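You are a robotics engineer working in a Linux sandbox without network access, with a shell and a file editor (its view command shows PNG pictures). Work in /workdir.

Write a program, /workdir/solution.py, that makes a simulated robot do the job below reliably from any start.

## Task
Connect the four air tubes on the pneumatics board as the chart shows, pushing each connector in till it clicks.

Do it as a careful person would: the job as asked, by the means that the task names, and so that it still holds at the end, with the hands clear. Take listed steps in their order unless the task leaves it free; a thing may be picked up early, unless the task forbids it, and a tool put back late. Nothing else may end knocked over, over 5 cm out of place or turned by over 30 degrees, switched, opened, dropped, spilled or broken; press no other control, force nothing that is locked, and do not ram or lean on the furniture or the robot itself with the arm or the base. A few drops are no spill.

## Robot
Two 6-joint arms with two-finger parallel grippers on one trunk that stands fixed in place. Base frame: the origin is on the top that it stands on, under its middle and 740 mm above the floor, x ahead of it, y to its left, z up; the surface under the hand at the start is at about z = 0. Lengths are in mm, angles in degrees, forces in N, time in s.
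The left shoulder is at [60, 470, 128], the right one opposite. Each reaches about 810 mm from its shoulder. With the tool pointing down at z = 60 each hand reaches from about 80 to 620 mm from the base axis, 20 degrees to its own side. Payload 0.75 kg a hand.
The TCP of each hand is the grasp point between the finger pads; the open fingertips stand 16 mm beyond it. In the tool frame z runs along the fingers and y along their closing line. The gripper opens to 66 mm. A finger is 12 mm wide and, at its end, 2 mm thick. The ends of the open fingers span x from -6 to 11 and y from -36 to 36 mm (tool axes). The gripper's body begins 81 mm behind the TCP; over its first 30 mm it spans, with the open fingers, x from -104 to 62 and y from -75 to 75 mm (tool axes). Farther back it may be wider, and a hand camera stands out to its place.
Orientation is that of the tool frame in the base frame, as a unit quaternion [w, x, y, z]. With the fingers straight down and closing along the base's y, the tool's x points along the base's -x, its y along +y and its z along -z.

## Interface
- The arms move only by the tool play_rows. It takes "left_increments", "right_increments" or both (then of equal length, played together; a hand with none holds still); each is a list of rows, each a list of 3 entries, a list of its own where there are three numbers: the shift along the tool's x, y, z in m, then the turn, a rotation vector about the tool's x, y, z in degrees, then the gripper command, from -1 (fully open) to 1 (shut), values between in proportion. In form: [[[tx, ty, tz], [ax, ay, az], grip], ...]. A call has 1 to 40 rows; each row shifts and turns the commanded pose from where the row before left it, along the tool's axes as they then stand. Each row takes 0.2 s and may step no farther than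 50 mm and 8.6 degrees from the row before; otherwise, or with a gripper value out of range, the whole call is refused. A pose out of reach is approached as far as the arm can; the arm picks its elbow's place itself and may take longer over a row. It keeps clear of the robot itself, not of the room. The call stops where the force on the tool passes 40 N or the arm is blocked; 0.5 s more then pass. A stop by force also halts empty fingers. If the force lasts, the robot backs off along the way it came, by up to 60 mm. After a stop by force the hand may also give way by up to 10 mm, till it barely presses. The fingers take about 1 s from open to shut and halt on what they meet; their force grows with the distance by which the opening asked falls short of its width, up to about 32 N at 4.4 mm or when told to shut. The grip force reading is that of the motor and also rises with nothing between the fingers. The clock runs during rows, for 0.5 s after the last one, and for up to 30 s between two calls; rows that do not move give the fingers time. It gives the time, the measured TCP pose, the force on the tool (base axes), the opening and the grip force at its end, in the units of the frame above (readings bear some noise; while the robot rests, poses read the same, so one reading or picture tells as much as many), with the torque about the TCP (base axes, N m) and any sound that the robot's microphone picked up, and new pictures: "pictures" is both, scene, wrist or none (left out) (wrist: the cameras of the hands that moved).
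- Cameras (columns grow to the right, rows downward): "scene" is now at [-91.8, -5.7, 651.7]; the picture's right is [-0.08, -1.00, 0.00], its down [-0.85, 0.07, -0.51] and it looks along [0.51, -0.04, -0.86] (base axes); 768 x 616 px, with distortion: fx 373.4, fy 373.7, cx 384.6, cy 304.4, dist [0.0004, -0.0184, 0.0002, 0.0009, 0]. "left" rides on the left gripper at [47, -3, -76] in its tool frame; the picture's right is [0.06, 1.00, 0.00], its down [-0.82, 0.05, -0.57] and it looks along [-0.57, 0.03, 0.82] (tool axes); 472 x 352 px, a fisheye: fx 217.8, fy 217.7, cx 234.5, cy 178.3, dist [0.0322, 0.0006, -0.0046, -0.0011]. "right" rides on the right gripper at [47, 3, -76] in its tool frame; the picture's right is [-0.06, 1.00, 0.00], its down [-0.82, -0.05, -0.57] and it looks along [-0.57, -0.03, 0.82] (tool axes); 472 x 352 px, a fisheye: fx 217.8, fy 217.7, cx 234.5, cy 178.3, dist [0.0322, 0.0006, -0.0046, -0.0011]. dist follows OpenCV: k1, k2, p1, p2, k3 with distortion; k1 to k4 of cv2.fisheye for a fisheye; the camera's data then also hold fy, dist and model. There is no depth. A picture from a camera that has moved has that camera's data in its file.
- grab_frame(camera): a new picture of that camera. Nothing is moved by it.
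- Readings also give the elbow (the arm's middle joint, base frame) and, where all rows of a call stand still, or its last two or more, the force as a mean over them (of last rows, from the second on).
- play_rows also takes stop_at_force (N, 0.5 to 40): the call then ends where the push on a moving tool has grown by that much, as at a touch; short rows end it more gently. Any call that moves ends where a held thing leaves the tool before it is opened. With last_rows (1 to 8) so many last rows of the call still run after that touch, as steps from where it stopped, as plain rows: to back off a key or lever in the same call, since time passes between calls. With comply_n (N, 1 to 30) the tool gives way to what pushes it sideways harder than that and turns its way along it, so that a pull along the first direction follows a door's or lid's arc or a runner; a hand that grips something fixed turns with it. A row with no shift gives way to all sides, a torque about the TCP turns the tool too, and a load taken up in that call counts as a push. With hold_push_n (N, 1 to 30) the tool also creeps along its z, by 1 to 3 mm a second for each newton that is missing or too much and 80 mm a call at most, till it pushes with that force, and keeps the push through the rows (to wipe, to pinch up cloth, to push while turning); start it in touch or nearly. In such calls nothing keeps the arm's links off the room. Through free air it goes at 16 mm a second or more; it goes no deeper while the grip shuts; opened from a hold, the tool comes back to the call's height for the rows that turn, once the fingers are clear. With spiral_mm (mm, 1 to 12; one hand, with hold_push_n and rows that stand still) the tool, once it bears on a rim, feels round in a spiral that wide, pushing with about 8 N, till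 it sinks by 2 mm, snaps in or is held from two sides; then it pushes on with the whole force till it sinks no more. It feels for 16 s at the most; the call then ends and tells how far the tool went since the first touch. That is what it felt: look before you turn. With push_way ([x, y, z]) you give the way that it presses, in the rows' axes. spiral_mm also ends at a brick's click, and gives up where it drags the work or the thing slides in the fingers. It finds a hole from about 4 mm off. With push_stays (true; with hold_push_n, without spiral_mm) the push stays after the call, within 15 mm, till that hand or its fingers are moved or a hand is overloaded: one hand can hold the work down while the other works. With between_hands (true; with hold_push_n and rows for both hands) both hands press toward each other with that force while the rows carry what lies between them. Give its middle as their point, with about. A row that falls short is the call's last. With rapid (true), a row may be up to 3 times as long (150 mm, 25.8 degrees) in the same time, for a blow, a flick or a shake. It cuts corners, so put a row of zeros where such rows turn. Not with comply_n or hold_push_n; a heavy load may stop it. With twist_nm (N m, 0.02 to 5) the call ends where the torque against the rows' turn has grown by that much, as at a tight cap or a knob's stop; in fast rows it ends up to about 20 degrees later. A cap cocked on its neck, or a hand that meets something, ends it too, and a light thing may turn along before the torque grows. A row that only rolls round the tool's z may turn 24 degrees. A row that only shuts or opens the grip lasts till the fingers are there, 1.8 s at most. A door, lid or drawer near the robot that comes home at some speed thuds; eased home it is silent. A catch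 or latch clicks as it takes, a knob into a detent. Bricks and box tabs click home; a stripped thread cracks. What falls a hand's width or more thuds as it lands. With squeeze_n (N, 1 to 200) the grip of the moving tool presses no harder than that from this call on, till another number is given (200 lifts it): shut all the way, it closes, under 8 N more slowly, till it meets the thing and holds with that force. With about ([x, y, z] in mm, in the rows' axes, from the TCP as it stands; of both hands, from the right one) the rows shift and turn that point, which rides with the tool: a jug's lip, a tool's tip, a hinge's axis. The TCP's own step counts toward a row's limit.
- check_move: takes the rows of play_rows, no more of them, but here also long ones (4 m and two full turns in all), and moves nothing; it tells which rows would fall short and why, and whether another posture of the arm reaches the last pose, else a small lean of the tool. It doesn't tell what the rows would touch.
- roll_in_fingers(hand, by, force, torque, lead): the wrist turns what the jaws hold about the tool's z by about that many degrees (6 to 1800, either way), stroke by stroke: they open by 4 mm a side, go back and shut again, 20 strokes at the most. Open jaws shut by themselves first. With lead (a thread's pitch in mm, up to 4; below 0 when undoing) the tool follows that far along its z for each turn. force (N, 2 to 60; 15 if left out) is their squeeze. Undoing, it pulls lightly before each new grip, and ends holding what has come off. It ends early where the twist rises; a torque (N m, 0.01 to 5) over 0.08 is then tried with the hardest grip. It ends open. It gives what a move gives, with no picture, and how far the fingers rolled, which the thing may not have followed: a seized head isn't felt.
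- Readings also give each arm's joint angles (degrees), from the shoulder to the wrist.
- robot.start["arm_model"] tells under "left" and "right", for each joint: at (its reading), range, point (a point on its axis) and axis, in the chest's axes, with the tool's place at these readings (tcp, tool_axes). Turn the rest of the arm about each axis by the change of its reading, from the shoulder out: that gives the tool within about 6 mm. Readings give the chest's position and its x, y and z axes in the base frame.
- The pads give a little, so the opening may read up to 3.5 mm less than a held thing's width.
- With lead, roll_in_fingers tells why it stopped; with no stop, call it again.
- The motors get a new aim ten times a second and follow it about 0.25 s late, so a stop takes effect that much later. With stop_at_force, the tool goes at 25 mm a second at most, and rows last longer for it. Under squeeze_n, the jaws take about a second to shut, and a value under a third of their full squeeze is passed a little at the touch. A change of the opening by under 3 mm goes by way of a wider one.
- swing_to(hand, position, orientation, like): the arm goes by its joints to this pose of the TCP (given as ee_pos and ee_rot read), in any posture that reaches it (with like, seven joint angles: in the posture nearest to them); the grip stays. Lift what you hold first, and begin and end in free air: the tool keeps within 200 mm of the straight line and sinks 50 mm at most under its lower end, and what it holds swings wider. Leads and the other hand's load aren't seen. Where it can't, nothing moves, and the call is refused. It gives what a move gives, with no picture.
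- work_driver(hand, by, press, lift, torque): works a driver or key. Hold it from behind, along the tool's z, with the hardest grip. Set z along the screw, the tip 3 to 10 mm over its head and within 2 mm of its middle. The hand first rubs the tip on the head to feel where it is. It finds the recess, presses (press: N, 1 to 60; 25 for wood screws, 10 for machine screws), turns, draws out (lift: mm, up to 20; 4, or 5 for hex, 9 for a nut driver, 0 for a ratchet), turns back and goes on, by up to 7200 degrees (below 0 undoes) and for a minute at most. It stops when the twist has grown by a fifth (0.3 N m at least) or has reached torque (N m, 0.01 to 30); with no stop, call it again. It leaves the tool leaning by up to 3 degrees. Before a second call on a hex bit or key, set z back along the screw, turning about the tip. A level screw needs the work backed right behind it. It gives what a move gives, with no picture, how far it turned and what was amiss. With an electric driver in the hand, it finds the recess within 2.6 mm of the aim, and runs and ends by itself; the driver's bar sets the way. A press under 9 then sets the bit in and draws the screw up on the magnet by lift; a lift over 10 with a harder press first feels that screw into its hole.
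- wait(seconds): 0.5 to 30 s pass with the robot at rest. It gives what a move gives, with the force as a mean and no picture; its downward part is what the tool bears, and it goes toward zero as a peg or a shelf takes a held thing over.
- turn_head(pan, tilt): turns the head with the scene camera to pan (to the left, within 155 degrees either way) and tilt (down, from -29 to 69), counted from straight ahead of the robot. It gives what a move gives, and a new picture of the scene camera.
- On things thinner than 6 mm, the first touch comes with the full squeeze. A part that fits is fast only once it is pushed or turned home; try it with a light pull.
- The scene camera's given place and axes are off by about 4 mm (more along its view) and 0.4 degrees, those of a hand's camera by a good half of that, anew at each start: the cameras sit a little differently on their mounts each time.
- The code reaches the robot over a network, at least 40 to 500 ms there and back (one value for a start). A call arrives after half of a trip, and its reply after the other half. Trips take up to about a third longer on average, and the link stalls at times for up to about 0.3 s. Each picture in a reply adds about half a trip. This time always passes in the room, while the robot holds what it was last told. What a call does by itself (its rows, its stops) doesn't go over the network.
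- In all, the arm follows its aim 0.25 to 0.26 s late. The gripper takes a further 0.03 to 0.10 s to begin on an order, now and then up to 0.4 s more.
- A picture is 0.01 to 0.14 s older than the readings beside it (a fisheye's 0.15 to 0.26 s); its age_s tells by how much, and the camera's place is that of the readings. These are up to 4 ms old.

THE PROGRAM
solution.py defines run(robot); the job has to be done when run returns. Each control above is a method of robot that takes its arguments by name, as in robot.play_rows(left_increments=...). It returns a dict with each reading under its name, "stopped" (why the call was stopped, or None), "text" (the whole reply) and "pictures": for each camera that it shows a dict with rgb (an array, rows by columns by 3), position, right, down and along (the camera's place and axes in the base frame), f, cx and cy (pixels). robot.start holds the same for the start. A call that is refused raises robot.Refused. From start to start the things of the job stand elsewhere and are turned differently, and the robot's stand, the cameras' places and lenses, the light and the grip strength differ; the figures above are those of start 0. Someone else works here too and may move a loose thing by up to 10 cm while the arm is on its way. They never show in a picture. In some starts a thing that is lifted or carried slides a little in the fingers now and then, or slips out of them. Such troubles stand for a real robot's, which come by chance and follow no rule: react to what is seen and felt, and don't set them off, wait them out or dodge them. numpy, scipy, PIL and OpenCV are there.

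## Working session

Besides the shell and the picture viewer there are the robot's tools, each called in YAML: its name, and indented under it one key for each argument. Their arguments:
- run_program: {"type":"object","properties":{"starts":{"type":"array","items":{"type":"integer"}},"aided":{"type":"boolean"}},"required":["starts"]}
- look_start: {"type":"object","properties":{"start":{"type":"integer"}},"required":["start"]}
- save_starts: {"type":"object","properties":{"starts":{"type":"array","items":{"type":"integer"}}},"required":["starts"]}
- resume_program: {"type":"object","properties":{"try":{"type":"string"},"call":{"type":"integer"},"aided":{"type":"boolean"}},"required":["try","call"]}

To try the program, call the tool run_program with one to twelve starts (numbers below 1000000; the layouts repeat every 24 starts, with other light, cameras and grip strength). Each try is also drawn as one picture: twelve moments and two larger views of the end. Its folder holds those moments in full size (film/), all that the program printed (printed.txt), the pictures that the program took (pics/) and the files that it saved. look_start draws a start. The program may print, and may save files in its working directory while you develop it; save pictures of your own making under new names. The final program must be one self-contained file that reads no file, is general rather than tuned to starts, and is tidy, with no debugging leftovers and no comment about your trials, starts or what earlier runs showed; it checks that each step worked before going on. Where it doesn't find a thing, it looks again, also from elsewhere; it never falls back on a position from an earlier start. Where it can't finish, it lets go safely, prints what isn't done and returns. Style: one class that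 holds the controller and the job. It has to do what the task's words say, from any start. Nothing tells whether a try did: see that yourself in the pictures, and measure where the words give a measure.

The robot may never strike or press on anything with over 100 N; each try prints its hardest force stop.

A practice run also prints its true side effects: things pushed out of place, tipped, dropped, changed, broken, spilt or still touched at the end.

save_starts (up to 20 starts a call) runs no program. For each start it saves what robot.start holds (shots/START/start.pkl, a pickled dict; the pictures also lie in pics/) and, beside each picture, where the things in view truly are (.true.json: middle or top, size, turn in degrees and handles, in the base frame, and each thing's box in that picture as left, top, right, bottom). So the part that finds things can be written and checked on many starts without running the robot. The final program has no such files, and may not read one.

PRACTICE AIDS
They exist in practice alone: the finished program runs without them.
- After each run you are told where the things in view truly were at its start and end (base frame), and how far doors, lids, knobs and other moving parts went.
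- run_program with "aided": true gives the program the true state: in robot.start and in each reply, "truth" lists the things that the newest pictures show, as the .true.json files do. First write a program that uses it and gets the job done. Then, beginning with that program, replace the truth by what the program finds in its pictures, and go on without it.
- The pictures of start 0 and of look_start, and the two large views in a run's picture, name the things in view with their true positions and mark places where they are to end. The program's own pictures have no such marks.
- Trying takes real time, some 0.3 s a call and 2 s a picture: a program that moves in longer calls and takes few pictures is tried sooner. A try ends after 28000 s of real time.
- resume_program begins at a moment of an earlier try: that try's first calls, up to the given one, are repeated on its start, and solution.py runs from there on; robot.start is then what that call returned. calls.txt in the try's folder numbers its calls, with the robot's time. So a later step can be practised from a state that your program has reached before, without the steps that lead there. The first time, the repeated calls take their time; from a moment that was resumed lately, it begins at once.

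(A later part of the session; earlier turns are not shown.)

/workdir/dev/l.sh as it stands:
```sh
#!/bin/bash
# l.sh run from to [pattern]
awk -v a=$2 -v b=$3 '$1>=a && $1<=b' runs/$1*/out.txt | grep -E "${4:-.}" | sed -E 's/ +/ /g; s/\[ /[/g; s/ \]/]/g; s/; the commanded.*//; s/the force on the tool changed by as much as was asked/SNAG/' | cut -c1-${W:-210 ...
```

run_program:
  starts: [97,98,101,102,104,105]

```text
start 97: the program ran to its end; ended at 853 s after 521 calls; force stops 0; side effects: none; picture: runs/032_start97/film.png
truly, at the start (base frame, mm): yellow air tube middle [226.0, -189.0, 3.0]; yellow connector middle [319.0, -137.0, 7.0], turned -76.0 degrees; yellow connector middle [333.0, -190.0, 7.0], turned -76.0 degrees; blue air tube middle [242.0, 148.0, 3.0]; blue connector middle [345.0, 121.0, 7.0], turned -119.0 degrees; blue connector middle [319.0, 74.0, 7.0], turned -119.0 degrees; black air tube middle [286.0, -315.0, 3.0]; black connector middle [391.0, -335.0, 7.0], turned -115.0 degrees; black connector middle [368.0, -384.0, 7.0], turned -115.0 degrees; red air tube middle [217.0, -9.0, 3.0]; red connector middle [323.0, 7.0, 7.0], turned -96.0 degrees; red connector middle [317.0, -47.0, 7.0], turned -96.0 degrees; seal plate middle [220.0, 446.0, 12.0], turned -90.0 degrees; seal plate middle [220.0, 508.0, 12.0], turned -90.0 degrees; solenoid coil middle [269.0, 352.0, 14.0], turned -90.0 degrees; solenoid coil middle [341.0, 352.0, 14.0], turned -90.0 degrees
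truly, at the end (base frame, mm): yellow air tube middle [314.0, 66.0, 23.0]; yellow connector middle [415.0, 105.0, 42.0], turned -90.0 degrees; yellow connector middle [414.0, 25.0, 42.0], turned -90.0 degrees; blue air tube middle [315.0, -65.0, 22.0]; blue connector middle [415.0, -20.0, 42.0], turned -90.0 degrees; blue connector middle [414.0, -110.0, 42.0], turned -90.0 degrees; black air tube middle [317.0, -219.0, 21.0]; black connector middle [414.0, -155.0, 42.0], turned -90.0 degrees; black connector middle [415.0, -280.0, 42.0], turned -90.0 degrees; red air tube middle [322.0, -290.0, 23.0]; red connector middle [414.0, -200.0, 42.0], turned -90.0 degrees; red connector middle [414.0, -380.0, 42.0], turned -91.0 degrees; seal plate middle [220.0, 446.0, 12.0], turned -90.0 degrees; seal plate middle [220.0, 508.0, 12.0], turned -90.0 degrees; solenoid coil middle [269.0, 352.0, 14.0], turned -90.0 degrees; solenoid coil middle [341.0, 352.0, 14.0], turned -90.0 degrees
[  76.2 s] red connector laid down at a better place
[ 122.8 s] blue connector laid down at a better place
[ 169.5 s] blue connector laid down at a better place
[ 216.7 s] yellow connector laid down at a better place
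[ 300.8 s] yellow connector clicked into port G
[ 368.4 s] yellow connector clicked into port P1
[ 448.3 s] black connector clicked into port A
[ 510.8 s] black connector clicked into port 4
[ 593.6 s] red connector clicked into port 2
[ 676.0 s] red connector clicked into port B
[ 778.2 s] blue connector clicked into port 1
[ 847.1 s] blue connector clicked into port P2
All four tubes are connected.

start 98: the program ran to its end; ended at 913 s after 593 calls; force stops 0; side effects: none; picture: runs/032_start98/film.png
truly, at the start (base frame, mm): yellow air tube middle [209.0, -195.0, 3.0]; yellow connector middle [299.0, -138.0, 7.0], turned -72.0 degrees; yellow connector middle [315.0, -189.0, 7.0], turned -72.0 degrees; blue air tube middle [157.0, 125.0, 3.0]; blue connector middle [258.0, 90.0, 7.0], turned -124.0 degrees; blue connector middle [228.0, 45.0, 7.0], turned -124.0 degrees; black air tube middle [247.0, -337.0, 3.0]; black connector middle [310.0, -251.0, 7.0], turned -51.0 degrees; black connector middle [344.0, -293.0, 7.0], turned -51.0 degrees; red air tube middle [196.0, -29.0, 3.0]; red connector middle [296.0, 9.0, 7.0], turned -84.0 degrees; red connector middle [302.0, -45.0, 7.0], turned -84.0 degrees; valve terminal leaflet middle [537.0, 570.0, 133.0], turned -90.0 degrees; exhaust silencer middle [370.0, 334.0, 32.0], turned -90.0 degrees; solenoid coil middle [291.0, 352.0, 14.0], turned -90.0 degrees; exhaust silencer middle [370.0, 282.0, 32.0], turned -90.0 degrees
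truly, at the end (base frame, mm): yellow air tube middle [264.0, 67.0, 24.0]; yellow connector middle [365.0, 105.0, 42.0], turned -90.0 degrees; yellow connector middle [365.0, 25.0, 42.0], turned -89.0 degrees; blue air tube middle [265.0, -66.0, 22.0]; blue connector middle [365.0, -20.0, 42.0], turned -91.0 degrees; blue connector middle [365.0, -110.0, 42.0], turned -90.0 degrees; black air tube middle [267.0, -217.0, 21.0]; black connector middle [365.0, -155.0, 42.0], turned -90.0 degrees; black connector middle [364.0, -280.0, 42.0], turned -90.0 degrees; red air tube middle [272.0, -289.0, 23.0]; red connector middle [364.0, -200.0, 42.0], turned -90.0 degrees; red connector middle [365.0, -380.0, 42.0], turned -89.0 degrees; valve terminal leaflet middle [537.0, 570.0, 133.0], turned -90.0 degrees; exhaust silencer middle [370.0, 334.0, 32.0], turned -90.0 degrees; solenoid coil middle [291.0, 352.0, 14.0], turned -90.0 degrees; exhaust silencer middle [370.0, 282.0, 32.0], turned -90.0 degrees
[  66.9 s] blue connector laid down at a better place
[ 128.9 s] red connector laid down at a better place
[ 189.4 s] yellow connector laid down at a better place
[ 270.2 s] yellow connector clicked into port G
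[ 338.8 s] yellow connector clicked into port P1
[ 456.6 s] black connector clicked into port A
[ 540.9 s] black connector clicked into port 4
[ 639.0 s] red connector clicked into port 2
[ 698.7 s] red connector clicked into port B
[ 756.4 s] the fingers did not get round the connector
[ 840.4 s] blue connector clicked into port 1
[ 906.7 s] blue connector clicked into port P2
All four tubes are connected.

start 101: the program ran to its end; ended at 896 s after 603 calls; force stops 0; side effects: none; picture: runs/032_start101/film.png
truly, at the start (base frame, mm): yellow air tube middle [282.0, -159.0, 3.0]; yellow connector middle [382.0, -197.0, 7.0], turned -126.0 degrees; yellow connector middle [350.0, -241.0, 7.0], turned -126.0 degrees; blue air tube middle [263.0, 111.0, 3.0]; blue connector middle [369.0, 121.0, 7.0], turned -99.0 degrees; blue connector middle [360.0, 68.0, 7.0], turned -99.0 degrees; black air tube middle [276.0, -341.0, 3.0]; black connector middle [378.0, -311.0, 7.0], turned -88.0 degrees; black connector middle [379.0, -365.0, 7.0], turned -88.0 degrees; red air tube middle [275.0, -24.0, 3.0]; red connector middle [370.0, 24.0, 7.0], turned -78.0 degrees; red connector middle [382.0, -28.0, 7.0], turned -78.0 degrees; seal plate middle [220.0, 446.0, 12.0], turned -90.0 degrees; seal plate middle [220.0, 508.0, 12.0], turned -90.0 degrees; solenoid coil middle [269.0, 352.0, 14.0], turned -90.0 degrees; solenoid coil middle [341.0, 352.0, 14.0], turned -90.0 degrees
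truly, at the end (base frame, mm): yellow air tube middle [315.0, 65.0, 22.0]; yellow connector middle [415.0, 105.0, 42.0], turned -90.0 degrees; yellow connector middle [415.0, 25.0, 42.0], turned -89.0 degrees; blue air tube middle [315.0, -64.0, 22.0]; blue connector middle [415.0, -20.0, 42.0], turned -90.0 degrees; blue connector middle [414.0, -110.0, 42.0], turned -90.0 degrees; black air tube middle [316.0, -218.0, 21.0]; black connector middle [414.0, -155.0, 42.0], turned -91.0 degrees; black connector middle [414.0, -280.0, 42.0], turned -90.0 degrees; red air tube middle [322.0, -290.0, 24.0]; red connector middle [414.0, -200.0, 42.0], turned -90.0 degrees; red connector middle [415.0, -380.0, 42.0], turned -90.0 degrees; seal plate middle [220.0, 446.0, 12.0], turned -90.0 degrees; seal plate middle [220.0, 508.0, 12.0], turned -90.0 degrees; solenoid coil middle [269.0, 352.0, 14.0], turned -90.0 degrees; seal plate middle [220.0, 570.0, 12.0], turned -90.0 degrees
[  66.9 s] blue connector laid down at a better place
[ 111.3 s] red connector laid down at a better place
[ 154.5 s] blue connector laid down at a better place
[ 200.6 s] yellow connector laid down at a better place
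[ 271.8 s] yellow connector clicked into port G
[ 360.8 s] the connector is in its port but did not click
[ 401.8 s] the connector is in its port but did not click
[ 446.8 s] yellow connector is pushed into port P1
[ 556.4 s] black connector clicked into port A
[ 611.7 s] black connector clicked into port 4
[ 685.0 s] red connector clicked into port 2
[ 741.8 s] red connector clicked into port B
[ 826.6 s] blue connector clicked into port 1
[ 890.4 s] blue connector clicked into port P2
Not done: yellow at P1 (no click was heard)

start 102: the program ran to its end; ended at 660 s after 475 calls; force stops 0; side effects: none; picture: runs/032_start102/film.png
truly, at the start (base frame, mm): yellow air tube middle [273.0, -112.0, 3.0]; yellow connector middle [374.0, -139.0, 7.0], turned -119.0 degrees; yellow connector middle [349.0, -188.0, 7.0], turned -120.0 degrees; blue air tube middle [225.0, 38.0, 3.0]; blue connector middle [301.0, 112.0, 7.0], turned -60.0 degrees; blue connector middle [328.0, 66.0, 7.0], turned -60.0 degrees; black air tube middle [197.0, -248.0, 3.0]; black connector middle [298.0, -281.0, 7.0], turned -123.0 degrees; black connector middle [269.0, -326.0, 7.0], turned -123.0 degrees; red air tube middle [227.0, -43.0, 4.0]; red connector middle [333.0, -6.0, 7.0], turned -82.0 degrees; red connector middle [326.0, -61.0, 7.0], turned -86.0 degrees; exhaust silencer middle [420.0, 334.0, 32.0], turned -90.0 degrees; valve terminal leaflet middle [587.0, 570.0, 133.0], turned -90.0 degrees; solenoid coil middle [341.0, 352.0, 14.0], turned -90.0 degrees; exhaust silencer middle [420.0, 282.0, 32.0], turned -90.0 degrees
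truly, at the end (base frame, mm): yellow air tube middle [315.0, 64.0, 22.0]; yellow connector middle [415.0, 105.0, 42.0], turned -89.0 degrees; yellow connector middle [415.0, 25.0, 42.0], turned -90.0 degrees; blue air tube middle [315.0, -65.0, 22.0]; blue connector middle [415.0, -20.0, 42.0], turned -91.0 degrees; blue connector middle [414.0, -110.0, 42.0], turned -90.0 degrees; black air tube middle [318.0, -218.0, 21.0]; black connector middle [415.0, -155.0, 42.0], turned -90.0 degrees; black connector middle [415.0, -280.0, 42.0], turned -90.0 degrees; red air tube middle [323.0, -288.0, 22.0]; red connector middle [415.0, -200.0, 42.0], turned -90.0 degrees; red connector middle [415.0, -380.0, 42.0], turned -91.0 degrees; exhaust silencer middle [420.0, 334.0, 32.0], turned -90.0 degrees; valve terminal leaflet middle [587.0, 570.0, 133.0], turned -90.0 degrees; solenoid coil middle [341.0, 352.0, 14.0], turned -90.0 degrees; exhaust silencer middle [420.0, 282.0, 32.0], turned -90.0 degrees
[  64.8 s] blue connector laid down at a better place
[ 102.1 s] blue connector laid down at a better place
[ 142.2 s] yellow connector laid down at a better place
[ 215.0 s] yellow connector clicked into port P1
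[ 272.5 s] yellow connector clicked into port G
[ 341.9 s] black connector clicked into port A
[ 396.2 s] black connector clicked into port 4
[ 464.8 s] red connector clicked into port 2
[ 516.5 s] red connector clicked into port B
[ 582.9 s] blue connector clicked into port 1
[ 655.6 s] blue connector clicked into port P2
All four tubes are connected.

start 104: the program ran to its end; ended at 752 s after 539 calls; force stops 0; side effects: none; picture: runs/032_start104/film.png
truly, at the start (base frame, mm): yellow air tube middle [204.0, -124.0, 4.0]; yellow connector middle [310.0, -137.0, 7.0], turned -110.0 degrees; yellow connector middle [289.0, -187.0, 7.0], turned -112.0 degrees; blue air tube middle [244.0, 73.0, 3.0]; blue connector middle [345.0, 107.0, 7.0], turned -86.0 degrees; blue connector middle [349.0, 54.0, 7.0], turned -86.0 degrees; black air tube middle [203.0, -295.0, 3.0]; black connector middle [308.0, -282.0, 7.0], turned -98.0 degrees; black connector middle [301.0, -335.0, 7.0], turned -98.0 degrees; red air tube middle [268.0, -81.0, 3.0]; red connector middle [344.0, -6.0, 7.0], turned -60.0 degrees; red connector middle [371.0, -53.0, 7.0], turned -60.0 degrees; exhaust silencer middle [420.0, 334.0, 32.0], turned -90.0 degrees; valve terminal leaflet middle [587.0, 570.0, 133.0], turned -90.0 degrees; solenoid coil middle [341.0, 352.0, 14.0], turned -90.0 degrees; exhaust silencer middle [420.0, 282.0, 32.0], turned -90.0 degrees
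truly, at the end (base frame, mm): yellow air tube middle [314.0, 68.0, 24.0]; yellow connector middle [414.0, 105.0, 42.0], turned -90.0 degrees; yellow connector middle [415.0, 25.0, 42.0], turned -91.0 degrees; blue air tube middle [315.0, -67.0, 23.0]; blue connector middle [415.0, -20.0, 42.0], turned -90.0 degrees; blue connector middle [415.0, -110.0, 42.0], turned -90.0 degrees; black air tube middle [317.0, -218.0, 22.0]; black connector middle [415.0, -155.0, 42.0], turned -90.0 degrees; black connector middle [415.0, -280.0, 42.0], turned -90.0 degrees; red air tube middle [323.0, -288.0, 23.0]; red connector middle [414.0, -200.0, 42.0], turned -90.0 degrees; red connector middle [415.0, -380.0, 42.0], turned -91.0 degrees; exhaust silencer middle [420.0, 334.0, 32.0], turned -90.0 degrees; valve terminal leaflet middle [587.0, 570.0, 133.0], turned -90.0 degrees; solenoid coil middle [341.0, 352.0, 14.0], turned -90.0 degrees; exhaust silencer middle [420.0, 282.0, 32.0], turned -90.0 degrees
[  64.3 s] blue connector laid down at a better place
[ 107.3 s] blue connector laid down at a better place
[ 183.2 s] yellow connector clicked into port G
[ 272.8 s] yellow connector clicked into port P1
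[ 384.2 s] black connector clicked into port A
[ 441.2 s] black connector clicked into port 4
[ 470.0 s] the right arm stopped: stopped in row 11 (right hand): the held thing left the tool; the commanded pose is now the measured one
[ 545.1 s] red connector clicked into port 2
[ 606.4 s] red connector clicked into port B
[ 675.5 s] blue connector clicked into port 1
[ 747.2 s] blue connector clicked into port P2
All four tubes are connected.

start 105: the program ran to its end; ended at 777 s after 491 calls; force stops 0; side effects: none; picture: runs/032_start105/film.png
truly, at the start (base frame, mm): yellow air tube middle [280.0, -254.0, 3.0]; yellow connector middle [374.0, -203.0, 7.0], turned -76.0 degrees; yellow connector middle [387.0, -255.0, 7.0], turned -76.0 degrees; blue air tube middle [246.0, 14.0, 3.0]; blue connector middle [338.0, 68.0, 7.0], turned -75.0 degrees; blue connector middle [353.0, 17.0, 7.0], turned -73.0 degrees; black air tube middle [270.0, -372.0, 3.0]; black connector middle [371.0, -336.0, 7.0], turned -85.0 degrees; black connector middle [375.0, -389.0, 7.0], turned -85.0 degrees; red air tube middle [244.0, -90.0, 3.0]; red connector middle [337.0, -60.0, 7.0], turned -87.0 degrees; red connector middle [356.0, -96.0, 7.0], turned -83.0 degrees; seal plate middle [220.0, 446.0, 12.0], turned -90.0 degrees; seal plate middle [220.0, 508.0, 12.0], turned -90.0 degrees; solenoid coil middle [269.0, 352.0, 14.0], turned -90.0 degrees; solenoid coil middle [341.0, 352.0, 14.0], turned -90.0 degrees
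truly, at the end (base frame, mm): yellow air tube middle [314.0, 67.0, 23.0]; yellow connector middle [415.0, 105.0, 42.0], turned -90.0 degrees; yellow connector middle [414.0, 25.0, 42.0], turned -89.0 degrees; blue air tube middle [315.0, -67.0, 23.0]; blue connector middle [415.0, -20.0, 42.0], turned -89.0 degrees; blue connector middle [415.0, -110.0, 42.0], turned -90.0 degrees; black air tube middle [317.0, -218.0, 22.0]; black connector middle [415.0, -155.0, 42.0], turned -90.0 degrees; black connector middle [415.0, -280.0, 42.0], turned -90.0 degrees; red air tube middle [322.0, -287.0, 24.0]; red connector middle [415.0, -200.0, 42.0], turned -90.0 degrees; red connector middle [414.0, -380.0, 42.0], turned -91.0 degrees; seal plate middle [220.0, 446.0, 12.0], turned -90.0 degrees; seal plate middle [220.0, 508.0, 12.0], turned -90.0 degrees; solenoid coil middle [269.0, 352.0, 14.0], turned -90.0 degrees; solenoid coil middle [341.0, 352.0, 14.0], turned -90.0 degrees
[  72.1 s] blue connector laid down at a better place
[ 120.7 s] yellow connector laid down at a better place
[ 204.6 s] yellow connector clicked into port G
[ 272.7 s] yellow connector clicked into port P1
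[ 397.2 s] black connector clicked into port A
[ 461.8 s] black connector clicked into port 4
[ 537.1 s] red connector clicked into port 2
[ 601.9 s] red connector clicked into port B
[ 683.0 s] blue connector clicked into port 1
[ 771.1 s] blue connector clicked into port P2
All four tubes are connected.
```

```bash
cd /workdir; W=420 dev/l.sh 032_start101 272 450 "PLAN|NOTE|heard|insert|home|pull|held|ring|seated"; ls runs/032_start101; grep -n -i -E "heard|snap|click" runs/032_start101/calls.txt | head -20
```

```text
 277.2 #35 PLAN yellow [262.6 -11.7] yaw -68 sc 0.96 clut 0.07 cost 1.4 P1 left 30.0 yelblaredblu 
 303.7 #40 ring [-0. 0.2 0.5] tip-ring [-33.7 0.5 0.2]
 303.7 #40 held [-2.1 -0. 15.5] -> [-2. 0.1 15.6] tilt 32->32 sc 0.76 w 11.3 t90 
 305.6 #41 ring [-0. 0.2 0.] tip-ring [-16.9 0.3 -0.6]
 334.1 #42 held [-2. 0.1 15.6] -> [-2. 0.2 15.7] tilt 32->29 sc 0.67 w 11.2 t92 
 334.1 insert roll 0.0 True False -5.3(3) -4.8(6)[-0.2,0.2] -3.2(6) -2.5(6) 0.9(4) 1.4(7)[0.9,-0.3] 2.6(7) 2.7(5) 4.2(7) 4.2(7)[-0.2,-0.3] 5.8(10) 7.8(10) 8.3(12) 9.3(15)[-0.0,-0.4] 10.1(14) 13.3(11) 14.9(18) 15.0(23)[-0.0,0.0] 14.9(24) 14.9(26) 15.0(28) 14.8(4)[0.2,0.6]
 360.8 home False 0.0(-1)[0.0,0.0] 1.4(1) 1.5(2) 2.3(4) 2.6(13)[1.0,0.6] 3.1(15) 3.8(16) 4.6(21) 5.0(18)[-0.1,1.3]
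 360.8 NOTE the connector is in its port but did not click
 370.4 seated P1 0.81
 401.8 home False 0.0(7)[0.0,0.0] 1.3(2) 1.4(8) 1.8(14) 2.5(15)[1.0,-0.3] 3.6(13) 3.8(21) 4.4(19) 5.1(21)[0.5,-0.3]
 401.8 NOTE the connector is in its port but did not click
 411.5 seated P1 0.84
 437.0 home False 0.0(6)[0.0,0.0] 1.1(8) 1.9(5) 2.6(14) 3.1(13)[0.0,-0.0] 3.9(14) 4.5(22) 5.3(23)
 446.8 NOTE yellow connector is pushed into port P1
 446.8 pull 10.9(9)[0.0,-1.6] 9.5(-2)
calls.txt
film
film.png
out.txt
pics
plays.pkl
printed.txt
rec.pkl
solution.py
```

```bash
cd /workdir && head -3 runs/032_start101/calls.txt | cut -c1-200; awk '{print}' runs/032_start101/calls.txt | grep -n -E " (32[0-9]|33[0-4])\.[0-9]" | cut -c1-160 | head -20; grep -h heard runs/03*/out.txt | awk '{$1="";print}' | sort | uniq -c; for r in runs/032*; do echo $r $(grep -c heard $r/out.txt); done
```

```text
1 5.1 s play_rows
2 7.1 s play_rows
3 9.5 s play_rows
207:207 320.2 s play_rows
208:208 321.1 s play_rows
209:209 321.9 s play_rows
210:210 323.2 s play_rows
211:211 324.5 s play_rows
212:212 325.7 s play_rows
213:213 326.6 s play_rows
214:214 327.6 s play_rows
215:215 328.9 s play_rows
216:216 330.2 s play_rows
217:217 331.4 s play_rows
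218:218 334.1 s play_rows
    133  heard snap
     10  heard thud
      1  heard thud, thud
runs/032_start101 7
runs/032_start102 8
runs/032_start104 9
runs/032_start105 8
runs/032_start97 8
runs/032_start98 8
```

```bash
cd /workdir && grep -h -E "insert roll" runs/03[012]*/out.txt | awk '{print $5,$6}' | sort | uniq -c; grep -E "insert roll.* True False" runs/03[012]*/out.txt | sed -E 's/ +/ /g; s/\[[^]]*\]//g' | cut -c6-260; grep -E " home " runs/03[012]*/out.txt | sed -E 's/ +/ /g; s/\[[^]]*\]//g' | cut -c6-200
```

```text
     12 False False
     10 True False
    125 True True
030_start64/out.txt: 691.1 insert roll 0.0 True False -6.1(6) -4.0(7) -3.9(6) -1.1(6) 0.3(7) 1.1(7) 2.2(8) 2.6(9) 2.9(7) 3.8(10) 3.9(7) 3.9(7) 5.4(1) 5.6(4) 5.7(12) 5.9(13) 6.9(12) 7.3(15) 8.5(21) 8.6(21) 9.0(23) 9.3(28) 9.7(4)
030_start82/out.txt: 198.2 insert roll 20.0 True False -5.9(4) -5.7(8) -4.4(8) -3.2(7) -1.0(2) 0.6(6) 2.0(8) 2.7(6) 3.2(9) 3.7(5) 4.0(7) 4.0(7) 5.6(10) 7.0(12) 7.9(13) 8.4(14) 9.3(18) 10.0(20) 10.8(20) 12.2(7)
031_start55/out.txt: 292.1 insert roll -10.0 True False -7.0(6) -2.6(5) 1.2(7) 5.3(6) 9.9(5) 14.4(7) 14.3(16) 14.3(17) 14.3(19) 14.3(21) 14.3(24) 14.3(23) 12.8(-4)
031_start83/out.txt: 404.1 insert roll 10.0 True False -5.6(7) -4.6(8) -1.5(5) -0.5(7) -0.0(8) 1.3(8) 2.5(9) 2.5(9) 3.4(10) 4.4(10) 6.8(12) 7.3(19) 7.7(18) 8.1(18) 9.0(21) 9.4(24) 9.8(28) 10.2(7)
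032_start101/out.txt: 334.1 insert roll 0.0 True False -5.3(3) -4.8(6) -3.2(6) -2.5(6) 0.9(4) 1.4(7) 2.6(7) 2.7(5) 4.2(7) 4.2(7) 5.8(10) 7.8(10) 8.3(12) 9.3(15) 10.1(14) 13.3(11) 14.9(18) 15.0(23) 14.9(24) 14.9(26) 15.0(28) 14.8(4)
032_start101/out.txt: 534.2 insert roll 10.0 True False -6.5(8) -4.8(8) -3.9(7) -1.9(10) -0.7(5) 0.8(6) 1.8(9) 1.9(10) 3.0(11) 3.0(11) 3.5(6) 4.8(11) 5.1(14) 6.6(14) 7.5(17) 8.1(21) 8.9(18) 9.3(27) 9.7(26) 10.2(29) 10.7(1)
032_start104/out.txt: 357.8 insert roll 10.0 True False -5.4(10) -4.4(8) -2.9(8) -1.2(8) 0.8(9) 1.5(9) 2.5(10) 2.5(10) 3.2(8) 3.6(10) 4.3(16) 5.8(16) 7.3(16) 7.6(21) 7.8(20) 8.2(24) 8.8(25) 9.2(27) 9.1(8)
032_start105/out.txt: 369.8 insert roll 10.0 True False -6.5(8) -4.1(8) -2.8(8) -1.9(8) 0.6(7) 1.1(8) 2.4(10) 2.4(10) 3.8(14) 4.2(13) 4.7(17) 6.4(16) 7.2(21) 7.4(23) 7.5(24) 7.8(29) 8.1(25) 8.4(27) 8.5(7)
032_start97/out.txt: 652.4 insert roll 0.0 True False -6.4(3) -5.9(7) -3.1(7) -2.9(7) -0.4(8) 0.7(3) 0.9(6) 1.0(9) 1.8(8) 1.8(8) 1.9(7) 2.1(9) 3.0(10) 5.0(13) 5.9(15) 6.4(15) 6.9(21) 8.1(22) 8.6(26) 8.9(8)
032_start98/out.txt: 434.8 insert roll 0.0 True False -6.0(6) -5.1(6) -2.7(8) -0.9(6) -0.1(8) 1.4(6) 1.8(6) 2.7(8) 2.7(8) 3.5(10) 4.0(11) 6.5(13) 7.6(16) 8.1(16) 8.6(19) 9.4(25) 9.8(21) 10.6(26) 10.4(5)
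030_start64/out.txt: 708.0 home True 0.0(6) 0.7(5) 1.2(7) 2.7(12) 2.8(15) 3.7(15) 5.0(16) 5.5(18) 6.2(19) 8.8(22)
030_start82/out.txt: 211.1 home True 0.0(-5) 1.8(4) 2.0(5) 2.6(8) 3.9(11) 4.3(11) 5.1(16)
031_start55/out.txt: 298.5 home False 
031_start83/out.txt: 418.7 home True 0.0(1) 0.5(8) 1.4(8) 2.2(15) 3.1(19) 4.2(21) 5.1(23) 8.5(22)
032_start101/out.txt: 360.8 home False 0.0(-1) 1.4(1) 1.5(2) 2.3(4) 2.6(13) 3.1(15) 3.8(16) 4.6(21) 5.0(18)
032_start101/out.txt: 401.8 home False 0.0(7) 1.3(2) 1.4(8) 1.8(14) 2.5(15) 3.6(13) 3.8(21) 4.4(19) 5.1(21)
032_start101/out.txt: 437.0 home False 0.0(6) 1.1(8) 1.9(5) 2.6(14) 3.1(13) 3.9(14) 4.5(22) 5.3(23)
032_start101/out.txt: 547.9 home True 0.0(2) 1.0(2) 1.8(3) 1.9(14) 2.7(13) 3.5(19) 4.1(19) 7.5(20)
032_start104/out.txt: 375.3 home True 0.0(-0) 0.5(8) 0.9(8) 1.6(12) 2.5(18) 3.6(21) 5.4(23) 5.7(24) 6.1(22) 7.2(27) 8.1(31) 10.5(27)
032_start105/out.txt: 388.1 home True 0.0(2) 0.5(9) 1.3(10) 1.8(12) 2.5(16) 3.7(19) 4.9(23) 6.7(22) 6.9(24) 7.4(22) 10.7(19)
032_start97/out.txt: 667.2 home True 0.0(4) 0.8(5) 1.6(8) 1.9(13) 2.8(12) 3.2(18) 4.2(20) 7.5(20)
032_start98/out.txt: 448.3 home True 0.0(6) 1.2(6) 1.4(9) 2.4(12) 3.1(13) 4.0(17) 5.9(16)
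```

```bash
cd /workdir && W=200 dev/l.sh 032_start104 440 500 "PLAN|NOTE|heard|crowding|again|touch"; grep -h -B2 -A1 thud runs/03*/out.txt | grep -E "thud|NOTE" | cut -c1-130; grep -l thud runs/03*/out.txt
```

```text
 441.2 NOTE black connector clicked into port 4
 445.3 #53 PLAN red [336.6 -8.] yaw 29 sc 0.98 clut 0.44 cost 4.7 2 right 30.0 redblu L[268. -326.]
 453.8 #55 again2 [340.6 -8.7 6.8] [1. 0.8 -1.7] yaw 29->29 p1 sc 0.93 cov 0.02 
 463.4 touch [-0.8 2.4 -0.1] 10 F10
 463.4 #56 again1 [341.3 -8.6 6.3] [0. -0.1 0.] yaw 29->29 p1 sc 0.87 cov 0.02 
 467.2 crowding 0.000
 470.0 heard thud
 470.0 NOTE the right arm stopped: stopped in row 11 (right hand): the held thing left the tool
 478.6 #58 PLAN red [351.2 -9.1] yaw 9 sc 0.98 clut 0.54 cost 7.6 2 right 38.0 redblu L[268. -326.]
 486.9 #60 again2 [356.4 -10.2 5.8] [-1. -0.7 1.3] yaw 8->8 p1 sc 0.91 cov 0.02 
 492.8 touch [0.3 -1.5 0.4] 5 F5
 492.8 #61 again1 [355.8 -10.4 6.8] [1.5 0.1 0.] yaw 8->8 p1 sc 0.82 cov 0.03 
 496.3 crowding 0.000
 444.0 NOTE the right arm stopped: stopped in row 4 (right hand): the arm was blocked (upper arm on something outside); the comman
 445.9    heard thud
 449.1 NOTE the right arm stopped: stopped in row 4 (right hand): the arm was blocked (upper arm on something outside); the comman
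 703.2 NOTE the right arm stopped: stopped in row 4 (right hand): the arm was blocked (upper arm on something outside); the comman
 705.2    heard thud
 708.5 NOTE the right arm stopped: stopped in row 5 (right hand): the arm was blocked (upper arm on something outside); the comman
 751.9 NOTE the right arm stopped: stopped in row 4 (right hand): the arm was blocked (upper arm on something outside); the comman
 753.9    heard thud
 757.1 NOTE the right arm stopped: stopped in row 5 (right hand): the arm was blocked (upper arm on something outside); the comman
 794.5 NOTE the right arm stopped: stopped in row 4 (right hand): the arm was blocked (upper arm on something outside); the comman
 796.5    heard thud
 799.9 NOTE the right arm stopped: stopped in row 5 (right hand): the arm was blocked; the commanded pose is now the measured one
 835.6 NOTE the right arm stopped: stopped in row 4 (right hand): the arm was blocked; the commanded pose is now the measured one
 837.6    heard thud
 840.9 NOTE the right arm stopped: stopped in row 5 (right hand): the arm was blocked (upper arm on something outside); the comman
 885.5 NOTE the right arm stopped: stopped in row 7 (right hand): the arm was blocked (upper arm on something outside); the comman
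 887.6    heard thud
 890.7 NOTE the right arm stopped: stopped in row 4 (right hand): the arm was blocked; the commanded pose is now the measured one
 937.3 NOTE the right arm stopped: stopped in row 5 (right hand): the arm was blocked; the commanded pose is now the measured one
 939.3    heard thud
 942.2 NOTE the right arm stopped: stopped in row 3 (right hand): the arm was blocked (upper arm on something outside); the comman
 974.8 NOTE the right arm stopped: stopped in row 4 (right hand): the arm was blocked (upper arm on something outside); the comman
 976.8    heard thud, thud
 980.3 NOTE the right arm stopped: stopped in row 6 (right hand): the arm was blocked (upper arm on something outside); the comman
1088.1 NOTE the right arm stopped: stopped in row 9 (right hand): the arm was blocked (upper arm on something outside); the comman
1090.1    heard thud
1093.2 NOTE the right arm stopped: stopped in row 4 (right hand): the arm was blocked (upper arm on something outside); the comman
1418.7 NOTE the right arm stopped: stopped in row 5 (right hand): the arm was blocked (upper arm on something outside); the comman
1420.7    heard thud
 470.0    heard thud
 470.0 NOTE the right arm stopped: stopped in row 11 (right hand): the held thing left the tool; the commanded pose is now the mea
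runs/030_start59/out.txt
runs/032_start104/out.txt
```

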